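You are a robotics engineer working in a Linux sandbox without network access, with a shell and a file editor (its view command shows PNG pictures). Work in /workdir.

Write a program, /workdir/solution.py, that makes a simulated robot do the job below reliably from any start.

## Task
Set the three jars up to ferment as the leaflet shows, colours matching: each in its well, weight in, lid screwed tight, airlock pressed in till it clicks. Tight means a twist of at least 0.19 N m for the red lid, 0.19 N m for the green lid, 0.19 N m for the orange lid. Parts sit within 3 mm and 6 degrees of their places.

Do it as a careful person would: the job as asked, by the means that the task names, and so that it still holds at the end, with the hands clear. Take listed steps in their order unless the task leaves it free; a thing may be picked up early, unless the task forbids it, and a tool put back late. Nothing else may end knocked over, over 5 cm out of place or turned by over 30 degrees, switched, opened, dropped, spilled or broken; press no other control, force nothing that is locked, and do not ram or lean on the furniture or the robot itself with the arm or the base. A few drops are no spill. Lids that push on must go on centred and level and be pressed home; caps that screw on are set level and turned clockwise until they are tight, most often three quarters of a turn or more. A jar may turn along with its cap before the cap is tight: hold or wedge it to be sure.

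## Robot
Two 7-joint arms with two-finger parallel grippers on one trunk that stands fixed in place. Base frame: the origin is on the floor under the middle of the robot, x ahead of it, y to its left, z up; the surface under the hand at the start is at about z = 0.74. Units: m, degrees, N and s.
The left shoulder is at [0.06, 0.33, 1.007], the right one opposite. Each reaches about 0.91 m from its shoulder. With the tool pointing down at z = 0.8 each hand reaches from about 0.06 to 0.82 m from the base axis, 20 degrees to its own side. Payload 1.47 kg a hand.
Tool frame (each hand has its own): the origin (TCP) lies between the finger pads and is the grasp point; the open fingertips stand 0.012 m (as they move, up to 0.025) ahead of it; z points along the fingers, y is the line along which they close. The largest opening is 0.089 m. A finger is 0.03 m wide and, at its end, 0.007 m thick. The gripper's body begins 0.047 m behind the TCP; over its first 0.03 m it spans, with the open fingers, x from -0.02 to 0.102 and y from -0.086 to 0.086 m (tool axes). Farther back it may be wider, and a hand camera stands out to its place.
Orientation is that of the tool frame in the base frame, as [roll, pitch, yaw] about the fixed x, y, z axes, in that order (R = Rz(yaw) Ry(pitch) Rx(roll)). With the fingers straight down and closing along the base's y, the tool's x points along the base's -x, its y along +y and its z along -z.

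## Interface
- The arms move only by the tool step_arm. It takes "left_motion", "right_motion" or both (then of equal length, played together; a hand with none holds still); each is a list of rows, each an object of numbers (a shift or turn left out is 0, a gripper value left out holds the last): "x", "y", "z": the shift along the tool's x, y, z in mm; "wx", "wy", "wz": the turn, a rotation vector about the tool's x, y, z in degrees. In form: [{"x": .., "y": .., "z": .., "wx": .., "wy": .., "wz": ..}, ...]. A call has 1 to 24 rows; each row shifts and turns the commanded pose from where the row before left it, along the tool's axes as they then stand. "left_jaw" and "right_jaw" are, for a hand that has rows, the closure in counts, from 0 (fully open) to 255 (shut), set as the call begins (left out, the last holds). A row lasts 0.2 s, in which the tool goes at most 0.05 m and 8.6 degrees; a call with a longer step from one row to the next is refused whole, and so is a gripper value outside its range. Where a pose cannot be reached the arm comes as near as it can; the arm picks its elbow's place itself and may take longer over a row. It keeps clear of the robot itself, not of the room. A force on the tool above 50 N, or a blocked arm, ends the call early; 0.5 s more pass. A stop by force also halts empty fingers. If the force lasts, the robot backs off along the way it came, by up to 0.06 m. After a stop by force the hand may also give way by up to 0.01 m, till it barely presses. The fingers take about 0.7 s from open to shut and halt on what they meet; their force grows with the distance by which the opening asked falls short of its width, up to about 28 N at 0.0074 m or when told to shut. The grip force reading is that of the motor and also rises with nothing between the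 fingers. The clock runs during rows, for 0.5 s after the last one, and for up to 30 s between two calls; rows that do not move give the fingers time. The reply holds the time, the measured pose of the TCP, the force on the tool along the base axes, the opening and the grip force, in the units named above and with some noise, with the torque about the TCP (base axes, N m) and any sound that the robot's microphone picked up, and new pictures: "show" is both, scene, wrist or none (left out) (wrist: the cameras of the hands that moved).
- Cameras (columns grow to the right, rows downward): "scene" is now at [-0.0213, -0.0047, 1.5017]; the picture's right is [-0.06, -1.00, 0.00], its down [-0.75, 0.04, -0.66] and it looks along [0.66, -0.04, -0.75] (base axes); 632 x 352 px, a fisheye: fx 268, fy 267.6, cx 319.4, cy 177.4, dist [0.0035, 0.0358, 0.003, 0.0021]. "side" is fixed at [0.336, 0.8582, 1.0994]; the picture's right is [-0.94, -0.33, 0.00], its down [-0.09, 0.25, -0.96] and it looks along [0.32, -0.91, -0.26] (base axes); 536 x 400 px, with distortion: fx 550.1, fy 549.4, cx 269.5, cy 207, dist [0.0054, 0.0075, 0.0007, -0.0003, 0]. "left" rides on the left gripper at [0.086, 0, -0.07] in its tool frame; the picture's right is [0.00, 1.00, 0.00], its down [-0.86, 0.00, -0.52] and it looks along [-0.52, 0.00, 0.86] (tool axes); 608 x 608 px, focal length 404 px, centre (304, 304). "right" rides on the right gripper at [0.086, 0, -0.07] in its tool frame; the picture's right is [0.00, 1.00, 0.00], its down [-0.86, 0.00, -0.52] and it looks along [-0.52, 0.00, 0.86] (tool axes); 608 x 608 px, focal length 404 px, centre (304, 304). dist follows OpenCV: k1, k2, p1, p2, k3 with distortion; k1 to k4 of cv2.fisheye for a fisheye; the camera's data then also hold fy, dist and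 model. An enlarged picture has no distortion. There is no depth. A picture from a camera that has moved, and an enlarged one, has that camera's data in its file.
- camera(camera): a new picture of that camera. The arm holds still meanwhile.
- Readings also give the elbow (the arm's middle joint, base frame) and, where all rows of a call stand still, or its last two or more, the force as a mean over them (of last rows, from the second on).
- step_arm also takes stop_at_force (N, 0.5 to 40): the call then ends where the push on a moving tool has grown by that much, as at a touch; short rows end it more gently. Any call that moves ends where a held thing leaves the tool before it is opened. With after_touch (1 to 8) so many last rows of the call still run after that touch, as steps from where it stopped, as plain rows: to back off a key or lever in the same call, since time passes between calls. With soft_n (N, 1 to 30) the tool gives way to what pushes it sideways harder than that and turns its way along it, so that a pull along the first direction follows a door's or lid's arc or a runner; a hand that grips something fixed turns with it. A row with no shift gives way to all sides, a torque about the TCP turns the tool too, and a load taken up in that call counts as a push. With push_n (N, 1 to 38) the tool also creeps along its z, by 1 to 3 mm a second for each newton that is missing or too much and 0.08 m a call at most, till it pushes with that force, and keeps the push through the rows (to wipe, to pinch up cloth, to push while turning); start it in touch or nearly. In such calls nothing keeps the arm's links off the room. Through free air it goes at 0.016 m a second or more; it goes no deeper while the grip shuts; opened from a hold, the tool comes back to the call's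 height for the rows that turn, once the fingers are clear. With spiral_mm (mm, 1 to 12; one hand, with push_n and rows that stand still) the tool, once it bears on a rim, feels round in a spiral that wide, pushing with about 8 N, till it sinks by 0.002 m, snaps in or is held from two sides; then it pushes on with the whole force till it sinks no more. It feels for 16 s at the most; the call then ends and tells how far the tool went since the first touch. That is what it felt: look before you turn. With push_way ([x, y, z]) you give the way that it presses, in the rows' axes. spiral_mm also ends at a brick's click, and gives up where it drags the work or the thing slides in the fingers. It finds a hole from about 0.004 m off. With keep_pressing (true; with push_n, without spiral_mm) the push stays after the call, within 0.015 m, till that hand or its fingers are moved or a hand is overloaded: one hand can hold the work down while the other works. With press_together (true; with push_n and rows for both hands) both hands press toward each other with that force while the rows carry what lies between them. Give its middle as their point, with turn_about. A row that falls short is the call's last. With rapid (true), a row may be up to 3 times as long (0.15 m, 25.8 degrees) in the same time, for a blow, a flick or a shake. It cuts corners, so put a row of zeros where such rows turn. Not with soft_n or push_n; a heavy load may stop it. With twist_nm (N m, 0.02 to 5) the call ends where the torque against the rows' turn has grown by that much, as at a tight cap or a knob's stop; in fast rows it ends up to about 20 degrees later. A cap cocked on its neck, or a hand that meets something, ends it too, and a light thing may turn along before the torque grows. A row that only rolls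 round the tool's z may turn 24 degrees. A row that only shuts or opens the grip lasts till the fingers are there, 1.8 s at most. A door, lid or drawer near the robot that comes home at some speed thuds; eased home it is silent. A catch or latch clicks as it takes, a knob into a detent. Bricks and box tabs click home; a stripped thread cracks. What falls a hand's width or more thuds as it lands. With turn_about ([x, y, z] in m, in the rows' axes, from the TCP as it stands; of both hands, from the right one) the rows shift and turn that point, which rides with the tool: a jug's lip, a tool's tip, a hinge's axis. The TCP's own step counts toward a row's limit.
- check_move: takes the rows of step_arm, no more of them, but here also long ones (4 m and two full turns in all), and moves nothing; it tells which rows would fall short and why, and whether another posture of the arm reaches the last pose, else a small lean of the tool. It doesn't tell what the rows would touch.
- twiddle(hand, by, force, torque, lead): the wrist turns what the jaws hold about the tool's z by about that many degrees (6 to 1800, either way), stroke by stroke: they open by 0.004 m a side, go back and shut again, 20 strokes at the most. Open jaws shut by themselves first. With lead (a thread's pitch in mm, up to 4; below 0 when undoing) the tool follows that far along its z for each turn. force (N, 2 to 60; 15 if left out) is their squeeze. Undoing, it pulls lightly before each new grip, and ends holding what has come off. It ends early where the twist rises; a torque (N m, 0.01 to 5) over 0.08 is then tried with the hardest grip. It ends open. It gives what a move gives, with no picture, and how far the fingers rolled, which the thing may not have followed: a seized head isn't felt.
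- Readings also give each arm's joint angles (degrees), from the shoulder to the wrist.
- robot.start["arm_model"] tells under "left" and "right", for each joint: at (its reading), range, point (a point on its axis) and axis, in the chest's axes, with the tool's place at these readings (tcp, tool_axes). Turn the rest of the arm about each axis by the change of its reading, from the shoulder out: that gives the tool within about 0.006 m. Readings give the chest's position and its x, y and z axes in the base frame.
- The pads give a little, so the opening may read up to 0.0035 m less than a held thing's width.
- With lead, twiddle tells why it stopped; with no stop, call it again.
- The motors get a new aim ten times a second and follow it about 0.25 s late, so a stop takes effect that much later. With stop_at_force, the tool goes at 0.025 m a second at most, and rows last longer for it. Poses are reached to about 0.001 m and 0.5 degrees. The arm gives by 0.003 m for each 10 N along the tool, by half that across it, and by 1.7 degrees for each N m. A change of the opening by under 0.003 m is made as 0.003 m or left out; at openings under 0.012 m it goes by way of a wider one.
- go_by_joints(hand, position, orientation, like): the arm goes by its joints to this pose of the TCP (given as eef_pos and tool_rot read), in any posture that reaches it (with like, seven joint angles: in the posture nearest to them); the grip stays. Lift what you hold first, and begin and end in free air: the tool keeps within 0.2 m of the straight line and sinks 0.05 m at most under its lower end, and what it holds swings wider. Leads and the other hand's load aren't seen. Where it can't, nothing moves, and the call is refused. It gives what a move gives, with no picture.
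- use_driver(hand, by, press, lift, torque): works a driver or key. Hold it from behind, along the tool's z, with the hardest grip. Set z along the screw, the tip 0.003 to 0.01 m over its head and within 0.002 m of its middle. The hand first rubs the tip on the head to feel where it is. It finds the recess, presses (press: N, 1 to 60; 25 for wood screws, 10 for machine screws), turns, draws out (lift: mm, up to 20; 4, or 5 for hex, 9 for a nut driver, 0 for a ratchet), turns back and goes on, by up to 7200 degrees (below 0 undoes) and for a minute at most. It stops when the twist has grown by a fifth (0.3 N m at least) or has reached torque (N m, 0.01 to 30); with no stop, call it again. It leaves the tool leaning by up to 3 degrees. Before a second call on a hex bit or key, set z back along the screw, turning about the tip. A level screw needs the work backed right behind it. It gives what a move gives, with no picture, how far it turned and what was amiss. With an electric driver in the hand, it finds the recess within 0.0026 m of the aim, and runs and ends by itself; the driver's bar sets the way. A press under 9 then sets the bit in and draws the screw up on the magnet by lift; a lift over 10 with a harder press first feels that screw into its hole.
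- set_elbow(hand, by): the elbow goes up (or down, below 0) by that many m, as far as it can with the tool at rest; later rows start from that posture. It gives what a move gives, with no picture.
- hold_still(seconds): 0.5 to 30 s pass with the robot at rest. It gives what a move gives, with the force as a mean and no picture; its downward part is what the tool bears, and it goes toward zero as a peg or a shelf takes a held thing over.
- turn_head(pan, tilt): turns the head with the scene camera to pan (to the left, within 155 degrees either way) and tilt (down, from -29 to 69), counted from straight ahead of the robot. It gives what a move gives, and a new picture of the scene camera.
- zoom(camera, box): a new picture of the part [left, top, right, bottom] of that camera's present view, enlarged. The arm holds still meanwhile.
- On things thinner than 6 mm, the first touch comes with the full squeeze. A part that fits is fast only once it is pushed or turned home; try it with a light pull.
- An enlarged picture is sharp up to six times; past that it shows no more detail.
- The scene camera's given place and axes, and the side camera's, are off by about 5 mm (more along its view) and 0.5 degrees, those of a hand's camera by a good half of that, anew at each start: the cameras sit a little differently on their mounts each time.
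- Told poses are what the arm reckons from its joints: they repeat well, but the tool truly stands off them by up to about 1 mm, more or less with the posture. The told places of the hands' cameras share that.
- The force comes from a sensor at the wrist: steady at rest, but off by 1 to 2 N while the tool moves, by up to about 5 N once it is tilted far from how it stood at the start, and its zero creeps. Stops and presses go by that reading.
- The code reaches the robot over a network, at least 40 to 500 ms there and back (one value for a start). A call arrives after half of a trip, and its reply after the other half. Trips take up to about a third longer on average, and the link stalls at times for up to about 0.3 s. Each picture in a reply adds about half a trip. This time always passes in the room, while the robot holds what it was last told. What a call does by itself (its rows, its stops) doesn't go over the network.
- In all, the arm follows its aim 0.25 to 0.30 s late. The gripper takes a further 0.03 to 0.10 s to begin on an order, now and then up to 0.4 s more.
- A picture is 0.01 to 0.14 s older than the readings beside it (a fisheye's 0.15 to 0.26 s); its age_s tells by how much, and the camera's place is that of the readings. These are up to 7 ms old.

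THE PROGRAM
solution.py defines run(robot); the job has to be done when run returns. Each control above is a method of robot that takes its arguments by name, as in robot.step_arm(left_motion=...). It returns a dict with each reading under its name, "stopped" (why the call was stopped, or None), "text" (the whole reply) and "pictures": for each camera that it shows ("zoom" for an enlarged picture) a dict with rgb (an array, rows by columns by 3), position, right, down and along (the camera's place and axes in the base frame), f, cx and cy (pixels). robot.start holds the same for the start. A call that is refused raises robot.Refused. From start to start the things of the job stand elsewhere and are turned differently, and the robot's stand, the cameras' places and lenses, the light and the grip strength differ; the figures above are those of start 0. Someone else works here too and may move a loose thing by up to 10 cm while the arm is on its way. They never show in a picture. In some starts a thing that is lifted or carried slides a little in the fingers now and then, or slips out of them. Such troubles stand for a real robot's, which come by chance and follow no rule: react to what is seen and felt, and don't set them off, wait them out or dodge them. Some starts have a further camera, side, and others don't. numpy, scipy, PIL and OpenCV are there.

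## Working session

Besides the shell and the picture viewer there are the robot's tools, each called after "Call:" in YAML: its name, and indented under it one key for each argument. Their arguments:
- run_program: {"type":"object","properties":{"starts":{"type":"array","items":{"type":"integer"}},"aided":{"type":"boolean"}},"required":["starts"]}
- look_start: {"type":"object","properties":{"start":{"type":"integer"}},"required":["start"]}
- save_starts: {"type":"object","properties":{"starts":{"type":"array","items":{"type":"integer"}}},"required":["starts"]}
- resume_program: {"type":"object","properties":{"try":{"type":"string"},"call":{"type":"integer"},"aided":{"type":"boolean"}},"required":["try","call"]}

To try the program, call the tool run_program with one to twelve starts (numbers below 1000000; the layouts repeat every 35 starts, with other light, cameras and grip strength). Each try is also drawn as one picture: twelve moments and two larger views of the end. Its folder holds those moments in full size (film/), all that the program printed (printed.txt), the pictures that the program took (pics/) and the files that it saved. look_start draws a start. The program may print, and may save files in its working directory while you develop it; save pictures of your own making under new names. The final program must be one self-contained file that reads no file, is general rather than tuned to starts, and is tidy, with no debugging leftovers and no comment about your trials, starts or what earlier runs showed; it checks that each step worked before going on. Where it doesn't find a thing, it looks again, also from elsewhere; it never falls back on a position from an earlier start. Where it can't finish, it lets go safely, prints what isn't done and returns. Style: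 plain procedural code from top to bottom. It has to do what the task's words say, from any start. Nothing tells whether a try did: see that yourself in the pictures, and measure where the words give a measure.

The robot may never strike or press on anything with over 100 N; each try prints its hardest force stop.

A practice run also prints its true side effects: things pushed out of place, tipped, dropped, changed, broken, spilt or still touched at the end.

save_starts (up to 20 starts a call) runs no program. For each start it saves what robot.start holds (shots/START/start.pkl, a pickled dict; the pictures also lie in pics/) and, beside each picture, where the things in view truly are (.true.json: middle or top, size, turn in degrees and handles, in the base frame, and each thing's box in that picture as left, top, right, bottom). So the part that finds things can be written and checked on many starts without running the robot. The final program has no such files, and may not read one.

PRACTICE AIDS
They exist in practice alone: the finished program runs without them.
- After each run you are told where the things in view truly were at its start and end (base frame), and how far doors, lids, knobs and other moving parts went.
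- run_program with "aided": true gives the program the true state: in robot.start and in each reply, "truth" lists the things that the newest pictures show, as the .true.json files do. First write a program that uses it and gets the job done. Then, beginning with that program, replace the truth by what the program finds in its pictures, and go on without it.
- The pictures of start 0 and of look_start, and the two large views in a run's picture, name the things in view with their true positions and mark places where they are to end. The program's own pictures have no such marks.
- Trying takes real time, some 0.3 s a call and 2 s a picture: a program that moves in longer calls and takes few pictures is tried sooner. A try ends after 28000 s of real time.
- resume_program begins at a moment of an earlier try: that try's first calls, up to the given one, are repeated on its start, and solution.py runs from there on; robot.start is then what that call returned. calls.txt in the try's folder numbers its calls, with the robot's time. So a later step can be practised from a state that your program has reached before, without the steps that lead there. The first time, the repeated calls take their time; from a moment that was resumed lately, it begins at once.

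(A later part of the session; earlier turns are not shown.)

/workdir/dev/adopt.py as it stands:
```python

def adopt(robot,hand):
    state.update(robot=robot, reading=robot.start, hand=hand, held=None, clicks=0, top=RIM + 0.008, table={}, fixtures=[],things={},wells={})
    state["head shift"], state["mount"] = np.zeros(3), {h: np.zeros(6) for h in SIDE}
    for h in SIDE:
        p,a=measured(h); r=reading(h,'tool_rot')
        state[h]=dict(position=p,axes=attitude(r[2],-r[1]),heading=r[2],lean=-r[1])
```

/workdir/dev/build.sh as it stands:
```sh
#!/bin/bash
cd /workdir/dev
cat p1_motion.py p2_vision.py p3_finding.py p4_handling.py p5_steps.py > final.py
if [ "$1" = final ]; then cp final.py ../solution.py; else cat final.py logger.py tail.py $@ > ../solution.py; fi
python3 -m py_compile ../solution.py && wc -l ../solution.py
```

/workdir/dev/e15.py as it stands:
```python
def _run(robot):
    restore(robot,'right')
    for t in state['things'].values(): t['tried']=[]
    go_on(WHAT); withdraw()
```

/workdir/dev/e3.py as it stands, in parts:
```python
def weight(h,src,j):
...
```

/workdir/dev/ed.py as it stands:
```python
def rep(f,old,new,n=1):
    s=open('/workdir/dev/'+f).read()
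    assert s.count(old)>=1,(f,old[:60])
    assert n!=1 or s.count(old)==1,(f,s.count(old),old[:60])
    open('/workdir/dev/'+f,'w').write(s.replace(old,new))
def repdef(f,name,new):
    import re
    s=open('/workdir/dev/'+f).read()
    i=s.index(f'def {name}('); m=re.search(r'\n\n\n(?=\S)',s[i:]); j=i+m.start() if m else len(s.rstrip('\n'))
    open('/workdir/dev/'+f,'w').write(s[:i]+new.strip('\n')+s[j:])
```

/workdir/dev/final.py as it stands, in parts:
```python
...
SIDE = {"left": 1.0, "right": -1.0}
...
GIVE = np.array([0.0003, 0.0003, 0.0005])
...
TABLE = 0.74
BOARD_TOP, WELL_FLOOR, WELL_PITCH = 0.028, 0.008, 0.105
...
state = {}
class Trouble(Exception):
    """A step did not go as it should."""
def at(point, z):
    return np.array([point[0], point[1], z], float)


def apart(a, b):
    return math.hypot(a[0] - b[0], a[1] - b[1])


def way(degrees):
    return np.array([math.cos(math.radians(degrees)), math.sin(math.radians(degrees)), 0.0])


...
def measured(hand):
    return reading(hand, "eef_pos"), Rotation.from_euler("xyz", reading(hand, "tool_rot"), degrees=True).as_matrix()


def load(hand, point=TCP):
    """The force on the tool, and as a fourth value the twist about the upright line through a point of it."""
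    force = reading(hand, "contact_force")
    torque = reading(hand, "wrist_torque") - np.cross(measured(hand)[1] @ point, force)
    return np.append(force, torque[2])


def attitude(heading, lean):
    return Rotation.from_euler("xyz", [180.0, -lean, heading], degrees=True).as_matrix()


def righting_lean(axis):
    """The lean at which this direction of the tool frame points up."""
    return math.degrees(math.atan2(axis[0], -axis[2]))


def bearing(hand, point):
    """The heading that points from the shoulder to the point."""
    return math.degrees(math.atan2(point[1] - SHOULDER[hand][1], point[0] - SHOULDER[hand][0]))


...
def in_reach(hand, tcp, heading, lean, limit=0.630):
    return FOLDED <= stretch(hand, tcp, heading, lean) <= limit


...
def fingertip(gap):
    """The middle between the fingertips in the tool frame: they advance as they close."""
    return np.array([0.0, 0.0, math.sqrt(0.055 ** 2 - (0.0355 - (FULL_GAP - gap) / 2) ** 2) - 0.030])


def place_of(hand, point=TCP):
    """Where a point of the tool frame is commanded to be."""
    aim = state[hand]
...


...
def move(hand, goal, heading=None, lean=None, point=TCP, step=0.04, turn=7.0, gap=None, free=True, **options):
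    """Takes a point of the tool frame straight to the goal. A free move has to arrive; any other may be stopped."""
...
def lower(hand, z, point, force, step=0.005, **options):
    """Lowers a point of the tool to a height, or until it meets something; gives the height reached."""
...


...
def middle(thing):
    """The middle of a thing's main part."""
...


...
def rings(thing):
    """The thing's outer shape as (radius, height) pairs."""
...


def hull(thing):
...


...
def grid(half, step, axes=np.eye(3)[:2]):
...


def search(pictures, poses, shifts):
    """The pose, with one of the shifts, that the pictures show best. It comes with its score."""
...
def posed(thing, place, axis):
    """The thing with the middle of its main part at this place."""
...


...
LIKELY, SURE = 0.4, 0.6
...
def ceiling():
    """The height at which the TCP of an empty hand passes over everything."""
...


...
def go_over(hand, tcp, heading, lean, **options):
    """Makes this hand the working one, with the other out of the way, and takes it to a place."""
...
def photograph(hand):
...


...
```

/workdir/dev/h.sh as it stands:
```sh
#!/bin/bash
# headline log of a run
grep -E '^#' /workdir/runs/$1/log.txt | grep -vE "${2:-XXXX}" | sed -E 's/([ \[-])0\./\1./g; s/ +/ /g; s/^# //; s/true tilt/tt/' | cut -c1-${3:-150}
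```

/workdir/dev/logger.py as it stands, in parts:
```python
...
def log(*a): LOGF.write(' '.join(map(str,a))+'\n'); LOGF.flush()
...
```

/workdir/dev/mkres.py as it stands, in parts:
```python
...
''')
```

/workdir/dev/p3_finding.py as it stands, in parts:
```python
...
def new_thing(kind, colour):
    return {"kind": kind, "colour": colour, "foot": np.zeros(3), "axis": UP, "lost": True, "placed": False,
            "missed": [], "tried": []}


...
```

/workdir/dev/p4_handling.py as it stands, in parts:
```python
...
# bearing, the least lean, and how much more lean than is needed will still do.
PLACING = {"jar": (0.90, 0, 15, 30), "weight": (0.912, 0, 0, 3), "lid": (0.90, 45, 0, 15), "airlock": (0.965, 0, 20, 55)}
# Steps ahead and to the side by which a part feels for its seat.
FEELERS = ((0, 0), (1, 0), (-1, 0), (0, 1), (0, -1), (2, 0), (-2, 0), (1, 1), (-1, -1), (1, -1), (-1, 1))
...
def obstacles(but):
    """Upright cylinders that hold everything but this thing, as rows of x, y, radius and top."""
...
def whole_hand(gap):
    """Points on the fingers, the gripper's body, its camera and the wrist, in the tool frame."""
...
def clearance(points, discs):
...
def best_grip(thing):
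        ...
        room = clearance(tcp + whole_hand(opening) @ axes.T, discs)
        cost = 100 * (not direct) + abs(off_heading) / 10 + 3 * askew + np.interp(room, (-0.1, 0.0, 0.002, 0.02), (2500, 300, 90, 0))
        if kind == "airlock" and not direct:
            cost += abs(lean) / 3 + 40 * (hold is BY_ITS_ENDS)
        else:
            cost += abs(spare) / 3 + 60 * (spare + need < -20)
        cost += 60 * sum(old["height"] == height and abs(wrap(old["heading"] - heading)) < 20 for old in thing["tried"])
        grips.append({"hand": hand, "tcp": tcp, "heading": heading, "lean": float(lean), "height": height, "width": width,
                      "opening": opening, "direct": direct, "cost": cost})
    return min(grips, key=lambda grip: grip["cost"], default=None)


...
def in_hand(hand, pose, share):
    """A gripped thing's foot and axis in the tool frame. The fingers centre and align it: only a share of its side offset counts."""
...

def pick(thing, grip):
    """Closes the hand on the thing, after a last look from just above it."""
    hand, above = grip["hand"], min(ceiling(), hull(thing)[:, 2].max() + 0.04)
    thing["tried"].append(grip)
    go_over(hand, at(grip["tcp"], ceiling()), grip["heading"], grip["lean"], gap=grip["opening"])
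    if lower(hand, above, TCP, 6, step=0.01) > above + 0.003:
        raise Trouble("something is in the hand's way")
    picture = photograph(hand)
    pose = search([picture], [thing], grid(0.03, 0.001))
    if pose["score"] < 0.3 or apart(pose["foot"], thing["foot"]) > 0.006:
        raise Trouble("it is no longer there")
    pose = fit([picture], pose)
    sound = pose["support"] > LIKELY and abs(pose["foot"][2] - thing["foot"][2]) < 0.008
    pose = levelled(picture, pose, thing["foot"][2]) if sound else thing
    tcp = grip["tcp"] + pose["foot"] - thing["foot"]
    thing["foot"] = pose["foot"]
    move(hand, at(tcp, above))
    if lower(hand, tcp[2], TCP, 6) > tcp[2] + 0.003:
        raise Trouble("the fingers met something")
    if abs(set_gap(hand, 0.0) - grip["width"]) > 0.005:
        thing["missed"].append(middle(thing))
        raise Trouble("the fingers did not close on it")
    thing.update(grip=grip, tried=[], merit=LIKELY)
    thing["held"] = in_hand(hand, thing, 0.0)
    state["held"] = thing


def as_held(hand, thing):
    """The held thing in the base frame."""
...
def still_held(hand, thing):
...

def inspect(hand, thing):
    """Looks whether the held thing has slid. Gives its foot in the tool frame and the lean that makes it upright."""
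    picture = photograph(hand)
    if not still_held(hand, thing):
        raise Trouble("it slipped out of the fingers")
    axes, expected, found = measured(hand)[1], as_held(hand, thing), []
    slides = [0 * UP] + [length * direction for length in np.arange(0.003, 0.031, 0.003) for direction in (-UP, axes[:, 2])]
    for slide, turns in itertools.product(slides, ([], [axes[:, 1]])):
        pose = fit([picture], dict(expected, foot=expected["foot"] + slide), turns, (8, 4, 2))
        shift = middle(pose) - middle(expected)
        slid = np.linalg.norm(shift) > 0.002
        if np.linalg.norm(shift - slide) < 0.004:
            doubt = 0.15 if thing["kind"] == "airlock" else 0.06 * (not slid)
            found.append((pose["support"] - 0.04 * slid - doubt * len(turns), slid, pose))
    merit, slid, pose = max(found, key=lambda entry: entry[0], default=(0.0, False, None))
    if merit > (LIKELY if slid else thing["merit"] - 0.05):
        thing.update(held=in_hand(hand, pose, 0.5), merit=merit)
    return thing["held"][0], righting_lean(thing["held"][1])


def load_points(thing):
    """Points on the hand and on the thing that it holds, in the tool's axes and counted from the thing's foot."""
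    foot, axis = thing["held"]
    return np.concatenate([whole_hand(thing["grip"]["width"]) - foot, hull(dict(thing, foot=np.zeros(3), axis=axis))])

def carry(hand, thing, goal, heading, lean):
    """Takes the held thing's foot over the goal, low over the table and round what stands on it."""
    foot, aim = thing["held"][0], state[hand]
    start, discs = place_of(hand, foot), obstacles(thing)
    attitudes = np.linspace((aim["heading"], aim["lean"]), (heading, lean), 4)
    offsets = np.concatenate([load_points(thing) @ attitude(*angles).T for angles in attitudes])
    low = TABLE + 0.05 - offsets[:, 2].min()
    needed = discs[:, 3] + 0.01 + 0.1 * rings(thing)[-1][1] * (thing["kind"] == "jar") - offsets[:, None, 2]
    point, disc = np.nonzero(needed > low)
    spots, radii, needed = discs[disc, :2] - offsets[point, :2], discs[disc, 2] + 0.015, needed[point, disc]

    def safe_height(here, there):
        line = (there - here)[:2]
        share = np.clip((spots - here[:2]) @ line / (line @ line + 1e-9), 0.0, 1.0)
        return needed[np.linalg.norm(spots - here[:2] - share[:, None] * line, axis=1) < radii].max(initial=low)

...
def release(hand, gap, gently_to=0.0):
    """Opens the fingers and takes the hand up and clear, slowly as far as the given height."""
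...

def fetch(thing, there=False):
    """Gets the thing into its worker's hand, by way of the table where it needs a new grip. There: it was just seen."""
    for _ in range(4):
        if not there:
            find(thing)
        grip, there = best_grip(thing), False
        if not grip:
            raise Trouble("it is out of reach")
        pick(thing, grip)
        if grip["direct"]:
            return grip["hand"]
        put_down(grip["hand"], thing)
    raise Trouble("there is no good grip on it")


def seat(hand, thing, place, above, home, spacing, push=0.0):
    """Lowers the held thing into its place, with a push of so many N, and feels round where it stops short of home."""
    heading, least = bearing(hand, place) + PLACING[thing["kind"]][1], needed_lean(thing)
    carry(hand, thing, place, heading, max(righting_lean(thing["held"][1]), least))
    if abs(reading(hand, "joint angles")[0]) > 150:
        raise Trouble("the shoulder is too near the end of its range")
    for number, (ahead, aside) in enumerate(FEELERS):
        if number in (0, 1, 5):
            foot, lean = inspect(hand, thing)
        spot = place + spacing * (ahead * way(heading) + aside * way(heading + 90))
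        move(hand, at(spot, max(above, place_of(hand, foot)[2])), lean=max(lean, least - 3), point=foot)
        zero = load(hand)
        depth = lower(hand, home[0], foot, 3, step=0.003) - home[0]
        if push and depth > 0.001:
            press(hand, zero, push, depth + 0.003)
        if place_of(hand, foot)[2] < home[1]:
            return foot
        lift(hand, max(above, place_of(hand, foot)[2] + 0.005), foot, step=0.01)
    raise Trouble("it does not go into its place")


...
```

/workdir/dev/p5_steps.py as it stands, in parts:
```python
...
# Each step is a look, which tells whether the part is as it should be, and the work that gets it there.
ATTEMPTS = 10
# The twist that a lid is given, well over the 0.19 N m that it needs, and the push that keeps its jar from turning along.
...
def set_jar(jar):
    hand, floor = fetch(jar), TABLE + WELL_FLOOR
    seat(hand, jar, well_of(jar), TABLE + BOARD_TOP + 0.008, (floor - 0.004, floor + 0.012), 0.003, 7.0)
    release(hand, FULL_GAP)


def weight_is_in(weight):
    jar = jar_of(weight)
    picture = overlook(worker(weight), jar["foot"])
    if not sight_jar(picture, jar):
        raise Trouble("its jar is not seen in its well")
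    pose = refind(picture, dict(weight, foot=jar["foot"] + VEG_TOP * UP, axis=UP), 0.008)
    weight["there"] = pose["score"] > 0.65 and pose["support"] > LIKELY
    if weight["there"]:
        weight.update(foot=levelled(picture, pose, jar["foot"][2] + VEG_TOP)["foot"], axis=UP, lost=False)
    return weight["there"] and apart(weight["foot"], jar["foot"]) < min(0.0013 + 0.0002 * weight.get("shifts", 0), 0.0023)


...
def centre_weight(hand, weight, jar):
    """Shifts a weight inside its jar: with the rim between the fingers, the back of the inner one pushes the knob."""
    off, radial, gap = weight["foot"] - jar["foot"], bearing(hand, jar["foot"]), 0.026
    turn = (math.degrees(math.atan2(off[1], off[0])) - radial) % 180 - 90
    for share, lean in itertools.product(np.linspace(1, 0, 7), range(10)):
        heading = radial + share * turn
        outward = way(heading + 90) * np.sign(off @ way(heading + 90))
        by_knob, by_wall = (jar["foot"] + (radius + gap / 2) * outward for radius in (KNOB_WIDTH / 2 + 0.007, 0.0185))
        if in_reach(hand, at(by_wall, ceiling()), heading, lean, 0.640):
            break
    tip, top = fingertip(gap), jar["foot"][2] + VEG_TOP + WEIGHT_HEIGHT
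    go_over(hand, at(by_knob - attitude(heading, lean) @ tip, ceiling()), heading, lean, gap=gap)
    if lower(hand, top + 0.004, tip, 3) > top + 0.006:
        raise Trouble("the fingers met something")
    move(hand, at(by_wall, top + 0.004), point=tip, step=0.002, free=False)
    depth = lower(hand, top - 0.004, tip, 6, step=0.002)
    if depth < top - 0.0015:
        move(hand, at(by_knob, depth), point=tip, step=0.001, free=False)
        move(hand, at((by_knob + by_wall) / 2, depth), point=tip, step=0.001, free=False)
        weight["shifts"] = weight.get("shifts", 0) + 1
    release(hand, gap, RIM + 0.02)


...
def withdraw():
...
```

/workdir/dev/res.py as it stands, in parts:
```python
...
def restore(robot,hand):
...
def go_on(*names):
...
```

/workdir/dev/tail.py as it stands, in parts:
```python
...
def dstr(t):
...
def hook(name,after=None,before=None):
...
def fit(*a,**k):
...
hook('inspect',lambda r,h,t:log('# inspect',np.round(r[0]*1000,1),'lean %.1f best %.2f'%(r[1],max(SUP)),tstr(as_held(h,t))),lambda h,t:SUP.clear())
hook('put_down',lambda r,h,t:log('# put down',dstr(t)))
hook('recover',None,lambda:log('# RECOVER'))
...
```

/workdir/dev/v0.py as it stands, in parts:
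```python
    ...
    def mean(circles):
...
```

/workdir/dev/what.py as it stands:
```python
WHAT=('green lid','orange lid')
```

```bash
cd /workdir/dev; cp p4_handling.py old_p4.py; cp p5_steps.py old_p5.py; python3 - <<'E'
from ed import *
repdef('p4_handling.py','inspect','''
def inspect(hand, thing):
    """Looks whether the held thing has slid or swivelled between the pads. Gives its foot in the tool frame and the lean that rights it."""
    picture = photograph(hand)
    if not still_held(hand, thing):
        raise Trouble("it slipped out of the fingers")
    pivot, expected = measured(hand)[1][:, 1], as_held(hand, thing)
    places, shifts = middle(expected) + grid(0.024, 0.003, picture["along"][None]), grid(0.026, 0.001, picture["down"][None])
    guesses, found = [(expected, []), (expected, [pivot])], []
    for angle in range(-36, 37, 12):
        axis = Rotation.from_rotvec(angle * pivot, degrees=True).apply(expected["axis"])
        guess = search([picture], [posed(expected, place, axis) for place in places], shifts)
        guesses += [(guess, [pivot])] if angle else [(guess, []), (guess, [pivot])]
    for guess, turns in guesses:
        pose = fit([picture], guess, turns, (8, 4, 2))
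        shift = middle(pose) - middle(expected)
        slid = np.linalg.norm(shift) > 0.002 or pose["axis"] @ expected["axis"] < math.cos(math.radians(4))
        doubt = 0.04 * slid + (0.15 if thing["kind"] == "airlock" else 0.06) * len(turns) + 100 * max(abs(shift @ pivot) - 0.002, 0)
        found.append((pose["support"] - doubt, slid, pose))
    merit, slid, pose = max(found, key=lambda entry: entry[0])
    if merit > (LIKELY if slid else thing["merit"] - 0.05):
        thing.update(held=in_hand(hand, pose, 0.5), merit=merit)
    return thing["held"][0], righting_lean(thing["held"][1])
''')
rep('p4_handling.py','''discs[:, 3] + 0.01 + 0.1 * rings(thing)[-1][1] * (thing["kind"] == "jar") - offsets''','''discs[:, 3] + SAG[thing["kind"]] - offsets''')
rep('p4_handling.py','''# Steps ahead and''','''# How far a part may come to hang lower when it slides or swivels in the fingers: it is carried that much over things.
SAG = {"jar": 0.03, "weight": 0.014, "lid": 0.024, "airlock": 0.014}
# Steps ahead and''')
rep('p4_handling.py','''"weight": (0.912, 0, 0, 3), "lid": (0.90, 45, 0, 15)''','''"weight": (0.912, 0, 0, 3), "lid": (0.907, 45, 0, 15)''')
rep('p4_handling.py','''            foot, lean = inspect(hand, thing)
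        spot''','''            foot, lean = inspect(hand, thing)
            if not -8 < lean - least < PLACING[thing["kind"]][3] + 6:
                raise Trouble("it has swivelled in the fingers")
        spot''')
rep('p4_handling.py','''def fetch(thing''','''def drag_clear(thing):
    """Draws a thing that lies too close to others into the open, with the shut fingertips pressing on its top."""
    points, discs, hover = hull(thing), obstacles(thing), ceiling()
    discs = discs[discs[:, 3] > points[:, 2].min() + 0.003]
    top = points[points[:, 2] > points[:, 2].max() - 0.003].mean(0)
    pulls, ways = [], []
    for heading in range(0, 360, 15):
        path = np.arange(0.01, 0.125, 0.01)[:, None] * way(heading)
        rooms = np.minimum([clearance(points + pull, discs) for pull in path], 0.04)
        pulls.append((rooms.mean() + 3 * rooms.min() - 0.1 * apart(top + path[-1], (0.55, 0.0)), path[max(rooms.argmax(), 3)]))
    pull = max(pulls, key=lambda entry: entry[0])[1]
    for hand, off_heading, lean in itertools.product(SIDE, range(-150, 151, 15), (0, 15, 30, 45)):
        heading, corner = bearing(hand, top) + off_heading, fingertip(0.0) - [0.015 * (lean > 0), 0.0, 0.0]
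        axes = attitude(heading, lean)
        if all(in_reach(hand, at(place - axes @ corner, hover), heading, lean, 0.638) for place in (top, top + pull)):
            room = min(clearance(top + share * pull + (whole_hand(0.0) - corner) @ axes.T, discs) for share in (0.0, 0.5, 1.0))
            ways.append((min(room, 0.01) - 1e-4 * lean - 2e-5 * abs(off_heading), hand, heading, lean, corner))
    if not ways:
        raise Trouble("it is out of reach")
    _, hand, heading, lean, corner = max(ways, key=lambda entry: entry[0])
    thing["tried"] = []
    go_over(hand, at(top - attitude(heading, lean) @ corner, hover), heading, lean, gap=0.0)
    z = lower(hand, top[2] - 0.008, corner, 3)
    if z > top[2] + 0.008:
        raise Trouble("the fingers met something")
    move(hand, at(top + pull, z), point=corner, step=0.004, free=False, stop_at_force=12)
    thing["foot"] = thing["foot"] + (place_of(hand, corner) - at(top, z)) / 2
    release(hand, 0.0)


def fetch(thing''')
rep('p4_handling.py','''        pick(thing, grip)
        if grip["direct"]:''','''        loose = hull(thing)[:, 2].min() < TABLE + BOARD_TOP + 0.01 and (thing["kind"] in ("weight", "lid") or thing["axis"][2] < 0.5)
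        if loose and (grip["room"] < -0.003 or len(thing["tried"]) >= 2):
            drag_clear(thing)
            continue
        pick(thing, grip)
        if grip["direct"]:''')
rep('p4_handling.py','''"direct": direct, "cost": cost})''','''"direct": direct, "room": room, "cost": cost})''')
rep('p5_steps.py','(floor - 0.004, floor + 0.012), 0.003, 7.0)','(floor - 0.02, floor + 0.012), 0.003, 7.0)')
rep('tail.py',"hook('put_down',","hook('drag_clear',lambda r,t:log('# dragged',dstr(t)))\nhook('put_down',")
E
grep -n -E 'PIC|^#' ../runs/035_start155/log.txt | sed -n '/slipped/,+8p' | cut -c1-120; grep -n -E 'PIC|^#' ../runs/034_start117/log.txt | sed -n '/FORCED DROP mid red airlock/,+12p' | cut -c1-150; sed -n 118,128p ../runs/035_start155/calls.txt
```

```text
179:# PRINT The red weight: it slipped out of the fingers.
180:# RECOVER
185:  PIC 127 left
188:# LOOK weight_is_in False red
190:  PIC 129 left
192:  PIC 131 left
194:  PIC 133 left
195:# study red weight [0.7122 0.1358 0.7623] tilt 116.0 sc 0.61 sup 0.76 err [  0.2 -11.1  -5.5] true tilt 64 z 0.734 [
196:# locate left True red weight [0.7122 0.1358 0.7623] tilt 116.0 sc 0.61 sup 0.76 err [  0.2 -11.1  -5.5] true tilt 6
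650:# FORCED DROP mid red airlock
651:# PRINT The red airlock: it slipped out of the fingers.
652:# RECOVER
657:  PIC 501 right
658:# LOOK airlock_is_home False red
660:  PIC 503 right
662:  PIC 505 right
664:  PIC 507 right
665:# study red airlock [ 0.7795 -0.3332  0.7539] tilt 88.0 sc 0.53 sup 0.69 err [ 0.7 -0.1 -0.7] true tilt 83 z 0.729 [ 0.1735 -0.9842  0.0349]
666:# locate right True red airlock [ 0.7795 -0.3332  0.7539] tilt 88.0 sc 0.53 sup 0.69 err [ 0.7 -0.1 -0.7] true tilt 83 z 0.729
667:# grip red airlock right off -61 lean 40 cost 597 RELAY
670:  PIC 510 right
673:# PRINT The red airlock: the fingers met something.
118 217.8 s step_arm
119 220.6 s step_arm
120 220.8 s camera
121 226.2 s step_arm
122 227.8 s step_arm
123 229.2 s step_arm
124 230.8 s step_arm
125 231.8 s step_arm
126 233.1 s step_arm
127 233.3 s camera
128 234.7 s step_arm
```

```bash
cd /workdir/dev; python3 mkres.py 035_start155 127; echo "WHAT='red weight'" > what.py; ./build.sh adopt.py res.py e15.py what.py
```

```text
1542 ../solution.py
```

Call:
resume_program:
  try: "035_start155"
  call: 126
  aided: true

```text
start 155: the program ran to its end; ended at 495 s after 143 calls; force stops 0; side effects: none; picture: runs/037_start155/film.png
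truly, at the start (base frame, m): jar board middle [0.721, -0.048, 0.754], turned -90.0 degrees; beet jar middle [0.846, 0.23, 0.794], turned -86.0 degrees; glass weight middle [0.503, 0.299, 0.751], turned -84.0 degrees; bean jar middle [0.695, 0.322, 0.794], turned -63.0 degrees; glass weight middle [0.481, 0.183, 0.751], turned -116.0 degrees; carrot jar middle [0.724, 0.187, 0.794], turned -117.0 degrees; glass weight middle [0.613, 0.057, 0.751], turned -108.0 degrees; red lid middle [0.457, -0.339, 0.75], turned -63.0 degrees; red airlock middle [0.741, -0.402, 0.793], turned -99.0 degrees; green lid middle [0.64, -0.374, 0.75], turned -62.0 degrees; green airlock middle [0.73, -0.471, 0.793], turned -99.0 degrees; orange lid middle [0.557, -0.268, 0.75], turned -99.0 degrees; orange airlock middle [0.752, -0.333, 0.793], turned -99.0 degrees
truly, at the end (base frame, m): jar board middle [0.721, -0.048, 0.754], turned -90.0 degrees; beet jar middle [0.72, 0.056, 0.802], turned -101.0 degrees; glass weight middle [0.72, 0.055, 0.829], turned 137.0 degrees; bean jar middle [0.72, -0.048, 0.802], turned -91.0 degrees; glass weight middle [0.481, 0.183, 0.751], turned -116.0 degrees; carrot jar middle [0.721, -0.154, 0.802], turned -153.0 degrees; glass weight middle [0.613, 0.057, 0.751], turned -108.0 degrees; red lid middle [0.457, -0.339, 0.75], turned -63.0 degrees; red airlock middle [0.741, -0.402, 0.793], turned -99.0 degrees; green lid middle [0.64, -0.374, 0.75], turned -62.0 degrees; green airlock middle [0.73, -0.471, 0.793], turned -99.0 degrees; orange lid middle [0.557, -0.268, 0.75], turned -99.0 degrees; orange airlock middle [0.752, -0.333, 0.793], turned -99.0 degrees
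The red weight: the fingers met something.
The red weight: the fingers met something.
The red weight: the fingers met something.
calls 143 t 494.7 real 226 cpu 17
```

```bash
cd /workdir/dev; ./h.sh 037_start155 'study' 170; grep -v PIC ../runs/037_start155/log.txt | sed -n '1,60p' | grep -E '^[0-9]' | cut -c1-200 | head -40
```

```text
LOOK weight_is_in False red
locate left True red weight [.712 .1357 .7623] tilt 115.9 sc .61 sup .74 err [ -. -11.2 -5.5] tt 64 z .734
grip red weight left off -73 lean 50 cost 518 RELAY
PRINT The red weight: the fingers met something.
RECOVER
LOOK weight_is_in False red
locate left True red weight [.712 .1357 .7623] tilt 115.7 sc .61 sup .81 err [ .1 -11.2 -5.4] tt 64 z .734
grip red weight left off -72 lean 50 cost 577 RELAY
PRINT The red weight: the fingers met something.
RECOVER
LOOK weight_is_in False red
locate left True red weight [.7123 .1268 .7599] tilt 66.4 sc .74 sup .38 err [ .1 -.1 1.3] tt 64 z .734
dragged red weight [.7058 .151 .7599] tilt 66.4 sc .74 sup .38 err [-5.3 18. 3.3] tt 46 z .735
locate left True red weight [.7111 .1344 .7541] tilt 46.9 sc .77 sup .77 err [-.3 -.6 .6] tt 46 z .735
grip red weight left off -71 lean 60 cost 196 RELAY
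PRINT The red weight: the fingers met something.
RECOVER
LOOK weight_is_in False red
locate left True red weight [.7113 .1348 .7539] tilt 46.1 sc .77 sup .83 err [-.1 -.3 .5] tt 46 z .735
grip red weight left off 109 lean 0 cost 211 RELAY
picked red weight [.7111 .1347 .7539] tilt 46.1 sc .77 sup .83 err [ .7 -.4 .5] tt 46 z .735
inspect [-6.2 -.1 13.3] lean 46.1 best .84 err [ .3 -.2 .4] tt 46 z .823
put down red weight [.6187 .2809 .7539] tilt .2 sc .77 sup .83 err [ .7 .9 13.9] tt 0 z .74
locate left True red weight [.6188 .2788 .74 ] tilt .0 sc .88 sup 1.00 err [ .8 -1.2 . ] tt 0 z .74
grip red weight left off 5 lean 5 cost 1 direct
picked red weight [.6187 .2789 .74 ] tilt .0 sc .88 sup 1.00 err [ .7 -.1 . ] tt 0 z .74
inspect [-2.3 .6 41.6] lean 4.9 best .76 err [-.7 -.8 -.6] tt 0 z .79
inspect [-2.3 .6 41.6] lean 4.9 best .52 err [-.1 .2 -.9] tt 0 z .87
LOOK weight_is_in False red weight [.7214 .0534 .818 ] tilt .0 sc .88 sup 1.00 err [ .4 -1.6 . ] tt 0 z .818
LOOK weight_is_in False red weight [.7183 .0517 .818 ] tilt .0 sc .88 sup 1.00 err [-.7 -1.3 . ] tt 0 z .818
LOOK weight_is_in False red weight [.7185 .0533 .818 ] tilt .0 sc .88 sup 1.00 err [-.5 -1.7 . ] tt 0 z .818
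LOOK weight_is_in False red weight [.7179 .0522 .818 ] tilt .0 sc .88 sup 1.00 err [-.1 -.8 . ] tt 0 z .818
LOOK weight_is_in True red weight [.7195 .054 .818 ] tilt .0 sc .88 sup 1.00 err [-.5 -1. . ] tt 0 z .818
1 234.1 l 0.6557 0.0818 0.9069 | 180.0 -12.0 -22.7 F 0.2 0.3 0.0 T -0.04 0.03 -0.02 g 0.004 q 6 29 20 91 -13 48 8
3 236.2 l 0.7048 0.1411 0.9057 | 179.8 -14.8 -16.2 F 0.1 0.2 0.0 T -0.04 0.01 -0.02 g 0.0884 q 2 33 17 87 -12 46 7
5 237.9 l 0.723 0.1796 0.9058 | -179.9 -15.1 -12.8 F -0.1 0.1 -0.2 T -0.03 -0.03 0.0 g 0.0884 q 0 34 15 85 -12 46 7
7 240.4 l 0.6939 0.0849 0.9059 | 180.0 -15.2 -20.9 F -0.2 0.1 0.0 T -0.02 -0.03 -0.01 g 0.0884 q 7 34 18 85 -14 46 8
9 244.9 l 0.7122 0.1268 0.9061 | 179.8 -49.9 -89.6 F -0.5 -0.1 0.3 T 0.02 -0.07 0.07 g 0.0624 q -32 61 60 76 0 55 -84
10 249.8 l 0.7121 0.1261 0.8206 | 179.7 -49.9 -89.6 F 0.0 -0.2 0.3 T 0.05 -0.01 0.0 g 0.0624 q -31 68 57 77 -2 49 -89
12 251.1 l 0.7121 0.1262 0.8206 | 179.7 -49.9 -89.6 F -0.1 -0.2 0.2 T 0.02 -0.03 0.01 g 0.0624 q -31 68 57 77 -2 49 -89
13 253.6 l 0.7122 0.1247 0.793 | 179.8 -49.9 -89.6 F -0.3 0.2 1.5 T 0.07 -0.07 0.04 g 0.0624 q -30 71 56 76 -3 47 -90 stopped in row 9 (left hand): the force on the tool changed by as much as was aske
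14 254.9 l 0.7117 0.1258 0.793 | 179.8 -49.9 -89.6 F -0.4 -0.2 0.8 T 0.03 -0.04 0.01 g 0.0624 q -30 71 56 77 -2 47 -91
15 256.8 l 0.7116 0.1255 0.905 | 179.7 -49.8 -89.6 F -0.1 -0.6 0.2 T 0.08 -0.02 0.0 g 0.0624 q -32 61 60 77 0 55 -84
16 260.1 l 0.6557 0.0817 0.9077 | -179.9 -12.0 -22.7 F 0.1 0.1 0.0 T -0.03 0.01 -0.01 g 0.0624 q 5 29 20 91 -13 48 8
18 261.7 l 0.7126 0.13 0.9056 | -179.9 -15.1 -17.4 F -0.2 0.3 0.2 T -0.07 -0.06 0.0 g 0.0884 q 3 35 17 84 -13 47 7
20 263.4 l 0.7232 0.1797 0.9055 | -179.9 -14.9 -13.0 F -0.2 0.5 -0.3 T -0.08 -0.06 -0.02 g 0.0884 q 0 34 16 85 -12 47 6
22 265.1 l 0.6949 0.0858 0.9057 | -179.8 -14.8 -20.9 F 0.2 1.2 0.0 T -0.17 0.02 -0.05 g 0.0884 q 7 35 18 84 -14 47 8
24 269.8 l 0.7114 0.1246 0.9063 | -179.8 -50.0 -90.3 F -0.3 -0.1 -0.1 T -0.04 -0.05 0.04 g 0.0624 q -33 62 61 77 -1 55 -84
25 273.9 l 0.7114 0.1246 0.8203 | -179.9 -50.0 -90.0 F -0.1 0.0 0.3 T 0.03 -0.02 0.02 g 0.0624 q -31 69 58 77 -3 49 -89
27 275.2 l 0.7118 0.1262 0.8203 | -179.9 -50.0 -90.1 F -0.1 -0.5 0.2 T 0.07 -0.03 0.02 g 0.0624 q -31 69 58 77 -3 49 -89
28 277.6 l 0.7121 0.1261 0.7926 | 180.0 -50.2 -89.9 F 0.3 0.0 0.6 T 0.02 0.01 -0.01 g 0.0624 q -30 72 56 76 -3 48 -90 stopped in row 8 (left hand): the force on the tool changed by as much as was aske
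29 279.2 l 0.7119 0.1263 0.7927 | 180.0 -50.3 -90.0 F -0.2 -0.3 1.5 T -0.04 -0.02 0.01 g 0.0615 q -31 72 57 76 -3 48 -91
30 281.1 l 0.7118 0.1259 0.9052 | 180.0 -50.2 -89.9 F -0.1 -0.1 0.1 T 0.0 -0.02 0.02 g 0.0615 q -33 62 61 77 0 55 -84
31 284.2 l 0.6559 0.0824 0.9075 | -179.9 -12.4 -22.3 F -0.2 0.3 -0.2 T -0.04 -0.06 -0.01 g 0.0615 q 5 29 21 92 -14 47 8
33 285.8 l 0.712 0.1301 0.9049 | 179.7 -14.9 -17.0 F -0.3 -0.3 0.0 T 0.01 -0.06 0.0 g 0.0888 q 2 35 18 84 -13 47 7
35 287.5 l 0.7227 0.1801 0.9059 | 179.8 -15.1 -12.6 F 0.1 0.0 -0.4 T -0.01 -0.02 -0.01 g 0.0888 q 0 34 16 85 -12 46 7
37 290.0 l 0.6945 0.0848 0.9058 | -180.0 -14.7 -21.2 F 0.0 0.1 0.2 T -0.02 0.0 0.0 g 0.0888 q 6 35 18 84 -14 47 8
39 295.1 l 0.713 0.1288 0.9056 | 180.0 0.1 57.9 F 0.1 0.1 0.1 T -0.03 -0.01 0.0 g 0.0 q 15 49 3 54 -2 76 76
40 300.3 l 0.7124 0.1281 0.8036 | 180.0 0.1 57.8 F 0.1 0.3 -0.5 T -0.04 0.01 0.0 g 0.0 q 14 53 4 63 -4 62 76 stopped in row 22 (left hand): the force on the tool changed by as much as was asked; 
41 304.4 l 0.6991 0.1751 0.8041 | 180.0 0.1 57.8 F -0.1 0.0 -0.2 T 0.0 -0.02 0.0 g 0.0 q 10 47 4 74 -3 58 73
42 305.8 l 0.6991 0.1753 0.8042 | 180.0 0.1 57.8 F 0.0 -0.1 -0.3 T 0.01 0.0 0.0 g 0.0 q 10 47 4 74 -3 58 73
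43 307.7 l 0.6988 0.1756 0.9058 | -179.9 0.1 57.8 F 0.2 -0.2 -0.8 T 0.03 0.03 0.0 g 0.0 q 11 41 4 67 -2 70 72
44 310.7 l 0.7053 0.1556 0.9066 | -179.9 -14.8 -15.4 F 0.4 0.2 -0.2 T -0.04 0.04 -0.01 g 0.0888 q 1 32 16 88 -12 45 7
46 312.1 l 0.7224 0.1837 0.9057 | 179.8 -14.7 -12.6 F -0.6 -0.9 -0.1 T 0.08 -0.07 0.02 g 0.0888 q 0 34 15 85 -11 47 6
48 313.9 l 0.6949 0.091 0.9071 | -179.8 -15.1 -20.5 F -0.5 -0.2 -0.2 T 0.01 -0.07 0.0 g 0.0888 q 6 34 17 85 -13 46 8
50 318.5 l 0.7117 0.1437 0.9074 | -179.5 -60.0 -87.7 F -0.8 0.0 0.8 T 0.04 -0.09 0.11 g 0.0619 q -41 69 69 81 -1 51 -87
51 322.9 l 0.7109 0.1435 0.8138 | -180.0 -60.3 -87.2 F -0.5 0.3 0.2 T -0.02 -0.04 0.06 g 0.0619 q -39 77 64 80 -3 47 -93
53 324.2 l 0.7105 0.1408 0.8141 | -180.0 -60.2 -87.2 F -0.2 0.2 0.1 T -0.01 -0.02 0.03 g 0.0619 q -39 77 64 80 -3 46 -93
```

```bash
cd /workdir/dev; sed -n '/inspect \[-2.3  0.6 41.6\] lean 4.9 best 0.52/,$p' ../runs/037_start155/log.txt | grep -v PIC | sed -E 's/ T [^g]*g/ g/; s/ q [-0-9 ]*//' | cut -c1-150 | head -64; python3 t38.py 035 | tail -15
```

```text
# inspect [-2.3  0.6 41.6] lean 4.9 best 0.52 err [-0.1  0.2 -0.9] true tilt 0 z 0.87
94 416.4 l 0.7189 0.0564 0.9116 | 180.0 -5.1 -22.7 F -0.4 0.2 -0.7 g 0.0137
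95 420.5 l 0.7196 0.056 0.8621 | -179.9 -5.0 -22.3 F -0.2 0.1 -0.3 g 0.0137
96 422.1 l 0.7198 0.0562 0.8622 | -179.9 -5.0 -22.2 F 0.4 1.2 0.0 g 0.016
97 423.8 l 0.7199 0.0559 0.8768 | -180.0 -5.1 -22.2 F 0.0 0.0 -0.3 g 0.0164
98 424.9 l 0.7195 0.0562 0.9062 | 180.0 -5.0 -22.3 F -0.1 0.1 -0.4 g 0.0164
99 426.2 l 0.6565 0.0814 0.9086 | -179.9 -12.1 -22.6 F 0.2 0.4 0.6 g 0.0164
  refind red mouth [0.7207 0.0549 0.7466] tilt 0.0 sc 0.72 sup 1.00 err [-0.3 -1.1 -1.4] true tilt 0 z 0.748
  refind red weight [0.7213 0.0534 0.8179] tilt 0.0 sc 0.94 sup 1.00 err [ 0.3 -1.6 -0.1] true tilt 0 z 0.818
# LOOK weight_is_in False red weight [0.7214 0.0534 0.818 ] tilt 0.0 sc 0.88 sup 1.00 err [ 0.4 -1.6  0. ] true tilt 0 z 0.818
101 428.3 l 0.7213 0.0267 0.9057 | 179.9 -8.7 9.1 F -0.4 0.3 0.4 g 0.0256
102 430.6 l 0.7218 0.0279 0.8684 | 179.9 -8.8 8.9 F -0.4 0.4 -0.1 g 0.0252
103 432.0 l 0.7223 0.0238 0.8689 | 179.9 -8.8 8.9 F -0.3 1.7 1.0 g 0.0256
104 434.5 l 0.7217 0.0225 0.8604 | 179.9 -8.8 8.9 F -0.2 1.7 -0.7 g 0.0256
105 436.3 l 0.7214 0.027 0.8609 | 179.9 -8.8 8.9 F 0.0 0.6 -0.4 g 0.0256
106 438.4 l 0.7217 0.0255 0.861 | 179.9 -8.8 8.9 F 0.0 1.5 0.3 g 0.0256
107 439.8 l 0.7217 0.0255 0.861 | 179.9 -8.8 8.9 F 0.1 1.7 0.2 g 0.0256
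108 441.7 l 0.7214 0.0252 0.8758 | 179.9 -8.8 8.9 F -0.4 0.1 0.0 g 0.0256
109 442.9 l 0.7214 0.0249 0.9061 | 180.0 -9.3 9.4 F -0.2 0.0 0.1 g 0.0252
110 444.6 l 0.6555 0.0804 0.9076 | -179.6 -12.0 -23.0 F -0.6 0.2 -0.4 g 0.0252
  refind red mouth [0.7196 0.055  0.7466] tilt 0.0 sc 0.71 sup 1.00 err [-0.4 -1.  -1.4] true tilt 0 z 0.748
  refind red weight [0.7183 0.0517 0.8177] tilt 0.0 sc 0.93 sup 1.00 err [-0.7 -1.3 -0.3] true tilt 0 z 0.818
# LOOK weight_is_in False red weight [0.7183 0.0517 0.818 ] tilt 0.0 sc 0.88 sup 1.00 err [-0.7 -1.3  0. ] true tilt 0 z 0.818
112 446.1 l 0.7076 0.0308 0.9066 | 179.9 -4.0 -22.4 F -0.1 0.4 0.9 g 0.0256
113 448.4 l 0.7079 0.0314 0.868 | -180.0 -4.1 -22.4 F -0.5 0.2 0.0 g 0.0252
114 449.8 l 0.7067 0.027 0.8679 | -180.0 -4.1 -22.4 F -0.3 1.5 0.7 g 0.0256
115 451.6 l 0.7064 0.0267 0.8596 | -180.0 -4.0 -22.4 F -0.2 1.0 1.1 g 0.0256
116 453.3 l 0.708 0.0304 0.8595 | 179.9 -4.1 -22.4 F -0.4 -0.1 -0.1 g 0.0252
117 454.6 l 0.707 0.0287 0.8595 | -180.0 -4.1 -22.4 F -0.6 0.1 0.1 g 0.0252
118 456.0 l 0.707 0.0288 0.8597 | -180.0 -4.1 -22.4 F -0.5 0.2 0.1 g 0.0252
119 457.9 l 0.7074 0.0288 0.875 | -180.0 -4.1 -22.4 F -0.3 0.2 -0.6 g 0.0256
120 459.0 l 0.7072 0.0291 0.9055 | -180.0 -4.1 -22.4 F 0.0 0.2 -0.1 g 0.0256
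121 460.2 l 0.6559 0.0813 0.907 | 179.9 -12.0 -22.4 F -0.3 0.5 -0.4 g 0.0252
  refind red mouth [0.7191 0.0552 0.7466] tilt 0.0 sc 0.71 sup 1.00 err [ 0.1 -1.8 -1.4] true tilt 0 z 0.748
  refind red weight [0.7185 0.0533 0.8178] tilt 0.0 sc 0.95 sup 1.00 err [-0.5 -1.7 -0.2] true tilt 0 z 0.818
# LOOK weight_is_in False red weight [0.7185 0.0533 0.818 ] tilt 0.0 sc 0.88 sup 1.00 err [-0.5 -1.7  0. ] true tilt 0 z 0.818
123 462.0 l 0.7093 0.0294 0.905 | -180.0 -4.9 -16.5 F 0.0 -0.1 -0.2 g 0.0252
124 464.3 l 0.7101 0.0304 0.8683 | -180.0 -4.8 -16.5 F 0.0 0.1 0.1 g 0.0252
125 465.6 l 0.7085 0.0265 0.8686 | -180.0 -4.9 -16.5 F -0.1 1.6 0.1 g 0.0256
126 467.1 l 0.7082 0.0256 0.8657 | -180.0 -4.8 -16.6 F -0.2 1.4 -0.9 g 0.0256stopped in row 4 (left hand): the force on the tool changed by as much as
127 468.4 l 0.7087 0.0256 0.8663 | 180.0 -4.9 -16.5 F -0.4 1.3 -0.9 g 0.0256
128 470.0 l 0.7085 0.026 0.877 | 180.0 -4.9 -16.5 F 0.3 1.2 -1.0 g 0.0256
129 471.1 l 0.7084 0.0257 0.9073 | 179.9 -4.9 -16.5 F -0.1 0.2 0.1 g 0.0256
130 473.1 l 0.6554 0.0813 0.9079 | 179.9 -11.8 -22.6 F -0.3 0.3 0.0 g 0.0252
  refind red mouth [0.7193 0.0554 0.7469] tilt 0.0 sc 0.71 sup 1.00 err [ 0.3 -0.6 -1.1] true tilt 0 z 0.748
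  refind red weight [0.7179 0.0522 0.818 ] tilt 0.0 sc 0.94 sup 1.00 err [-0.1 -0.8  0. ] true tilt 0 z 0.818
# LOOK weight_is_in False red weight [0.7179 0.0522 0.818 ] tilt 0.0 sc 0.88 sup 1.00 err [-0.1 -0.8  0. ] true tilt 0 z 0.818
132 474.6 l 0.7067 0.0314 0.9074 | -179.9 -3.9 -23.8 F 0.2 0.7 0.8 g 0.0256
133 477.7 l 0.7078 0.0312 0.8693 | -179.9 -4.0 -23.8 F -0.4 0.2 0.0 g 0.0256
134 479.0 l 0.7058 0.0279 0.8691 | -179.8 -4.0 -23.8 F -0.2 0.7 0.1 g 0.0256
135 480.8 l 0.7056 0.0278 0.8627 | -179.8 -4.0 -23.8 F 0.4 1.4 2.4 g 0.0256
136 482.5 l 0.7076 0.0314 0.8619 | -179.9 -4.0 -23.8 F -0.1 0.4 0.1 g 0.0252
137 483.9 l 0.7066 0.0299 0.8612 | -179.9 -4.0 -23.8 F -0.2 0.2 -0.1 g 0.0252
138 485.2 l 0.7066 0.0298 0.8612 | -179.9 -4.0 -23.8 F -0.2 0.2 0.1 g 0.0252
139 487.1 l 0.7065 0.0291 0.876 | -179.9 -4.0 -23.8 F -0.1 0.2 -0.1 g 0.0256
140 488.3 l 0.706 0.0284 0.9063 | -179.9 -4.0 -23.8 F -0.2 0.2 -0.5 g 0.0256
141 490.2 l 0.6555 0.0816 0.9069 | 179.9 -11.9 -22.5 F -0.1 -0.1 -0.1 g 0.0252
  refind red mouth [0.7194 0.055  0.7468] tilt 0.0 sc 0.71 sup 1.00 err [-0.6 -1.  -1.2] true tilt 0 z 0.748
  refind red weight [0.7195 0.054  0.8181] tilt 0.0 sc 0.96 sup 1.00 err [-0.5 -1.   0.1] true tilt 0 z 0.818
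# LOOK weight_is_in True red weight [0.7195 0.054  0.818 ] tilt 0.0 sc 0.88 sup 1.00 err [-0.5 -1.   0. ] true tilt 0 z 0.818
143 494.7 l 0.4214 0.5998 1.0004 | 180.0 0.1 36.6 F 0.0 0.4 -0.5 g 0.0256
orange first est [ 0.39 -0.17] [0.63 1.08] last est [ 0.28 -0.16] [0.4  0.55] true [ 0.3 -0.3] [0.46 0.78] err [-0.02  0.14] [0.33 0.35]
    lid_is_tightFalse 10 [ 0.2 -0.1] 0.67 [1.   1.   1.   1.   2.24]
    lid_is_tightTrue 9 [ 0.33 -0.11] 0.94 [1.41 1.41 1.41 2.   2.24]
    airlock_is_homeTrue 9 [ 0.11 -0.33] 0.75 [0. 1. 1. 2. 2.]
last est [0.09 0.23 0.26 0.31 0.33 0.4  0.42 0.44 0.48 0.48 0.55 0.56 0.59 0.64
 0.66 0.67 0.75 0.84 0.85 0.94 0.94 0.98 0.99 1.   1.05 1.08 1.09 1.13
 1.25 1.62]
035_start141 orange [array([ 1.1 , -1.95]), array([ 0.25, -1.56]), array([ 0.58, -1.51])]
035_start143 orange [array([1.37, 0.65]), array([0.03, 0.08])]
035_start146 green [array([ 2.28, -0.72]), array([-0.44,  0.32])]
035_start146 orange [array([-0.5 ,  2.02]), array([0.38, 1.78]), array([-0.02,  0.33])]
035_start148 red [array([ 1.32, -2.04]), array([0.28, 0.29])]
035_start151 green [array([1.62, 0.36]), array([-1.44, -1.01]), array([-0.24, -0.1 ])]
035_start158 green [array([-0.41,  1.79]), array([-1.72,  0.66]), array([-0.39,  0.15])]
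035_start158 orange [array([-0.37, -1.67]), array([-0.09,  0.21])]
```

```bash
cd /workdir/dev; python3 - <<'E'
from ed import *
rep('p4_handling.py','''    thing["tried"] = []
    go_over(hand, at(top - attitude(heading, lean) @ corner, hover), heading, lean, gap=0.0)
    z = lower(hand, top[2] - 0.008, corner, 3)
    if z > top[2] + 0.008:
        raise Trouble("the fingers met something")
    move(hand, at(top + pull, z), point=corner, step=0.004, free=False, stop_at_force=12)
    thing["foot"] = thing["foot"] + (place_of(hand, corner) - at(top, z)) / 2
    release(hand, 0.0)
''','''    thing.update(tried=[], drags=thing["drags"] + 1)
    go_over(hand, at(top - attitude(heading, lean) @ corner, hover), heading, lean, gap=0.0)
    zero, z = load(hand), lower(hand, top[2] - 0.008, corner, 3)
    if z > top[2] + 0.008:
        raise Trouble("the fingers met something")
    for place in np.linspace(top, top + pull, round(np.linalg.norm(pull) / 0.005)):
        force = (load(hand) - zero)[:3]
        if np.linalg.norm(force[:2]) > 10:
            break
        z += GIVE[2] * (force[2] - 4)
        move(hand, at(place, z), point=corner, step=0.003, free=False)
    thing["foot"] = thing["foot"] + at(place_of(hand, corner) - top, 0.0) / 2
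    release(hand, 0.0)
''')
rep('p4_handling.py','''grip["room"] < -0.003 or''','''grip["room"] < -0.002 * thing["drags"] or''')
rep('p3_finding.py','''"missed": [], "tried": []}''','''"missed": [], "tried": [], "drags": 0, "shifts": 0}''')
rep('p5_steps.py','''weight.get("shifts", 0), 0.0023)''','''weight["shifts"], 0.0023)''')
rep('p5_steps.py','''weight["shifts"] = weight.get("shifts", 0) + 1''','''weight["shifts"] += 1''')
rep('p5_steps.py','ATTEMPTS = 10','ATTEMPTS = 14')
E
cat > e15.py <<'E'
def _run(robot):
    restore(robot,'right')
    for t in state['things'].values(): t.update(tried=[],drags=0,shifts=0)
    go_on(*WHAT.split(',')); withdraw()
E
./build.sh adopt.py res.py e15.py what.py
```

```text
1547 ../solution.py
```

Call:
resume_program:
  try: "035_start155"
  call: 126
  aided: true

```text
start 155: the program ran to its end; ended at 498 s after 146 calls; force stops 0; side effects: none; picture: runs/038_start155/film.png
truly, at the start (base frame, m): jar board middle [0.721, -0.048, 0.754], turned -90.0 degrees; beet jar middle [0.846, 0.23, 0.794], turned -86.0 degrees; glass weight middle [0.503, 0.299, 0.751], turned -84.0 degrees; bean jar middle [0.695, 0.322, 0.794], turned -63.0 degrees; glass weight middle [0.481, 0.183, 0.751], turned -116.0 degrees; carrot jar middle [0.724, 0.187, 0.794], turned -117.0 degrees; glass weight middle [0.613, 0.057, 0.751], turned -108.0 degrees; red lid middle [0.457, -0.339, 0.75], turned -63.0 degrees; red airlock middle [0.741, -0.402, 0.793], turned -99.0 degrees; green lid middle [0.64, -0.374, 0.75], turned -62.0 degrees; green airlock middle [0.73, -0.471, 0.793], turned -99.0 degrees; orange lid middle [0.557, -0.268, 0.75], turned -99.0 degrees; orange airlock middle [0.752, -0.333, 0.793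], turned -99.0 degrees
truly, at the end (base frame, m): jar board middle [0.721, -0.048, 0.754], turned -90.0 degrees; beet jar middle [0.72, 0.056, 0.802], turned -105.0 degrees; glass weight middle [0.719, 0.055, 0.829], turned 14.0 degrees; bean jar middle [0.72, -0.048, 0.802], turned -91.0 degrees; glass weight middle [0.481, 0.183, 0.751], turned -116.0 degrees; carrot jar middle [0.721, -0.154, 0.802], turned -153.0 degrees; glass weight middle [0.613, 0.057, 0.751], turned -108.0 degrees; red lid middle [0.457, -0.339, 0.75], turned -63.0 degrees; red airlock middle [0.741, -0.402, 0.793], turned -99.0 degrees; green lid middle [0.64, -0.374, 0.75], turned -62.0 degrees; green airlock middle [0.73, -0.471, 0.793], turned -99.0 degrees; orange lid middle [0.557, -0.268, 0.75], turned -99.0 degrees; orange airlock middle [0.752, -0.333, 0.793], turned -99.0 degrees
The red weight: the fingers met something.
The red weight: the fingers met something.
calls 146 t 498.1 real 225 cpu 21
```

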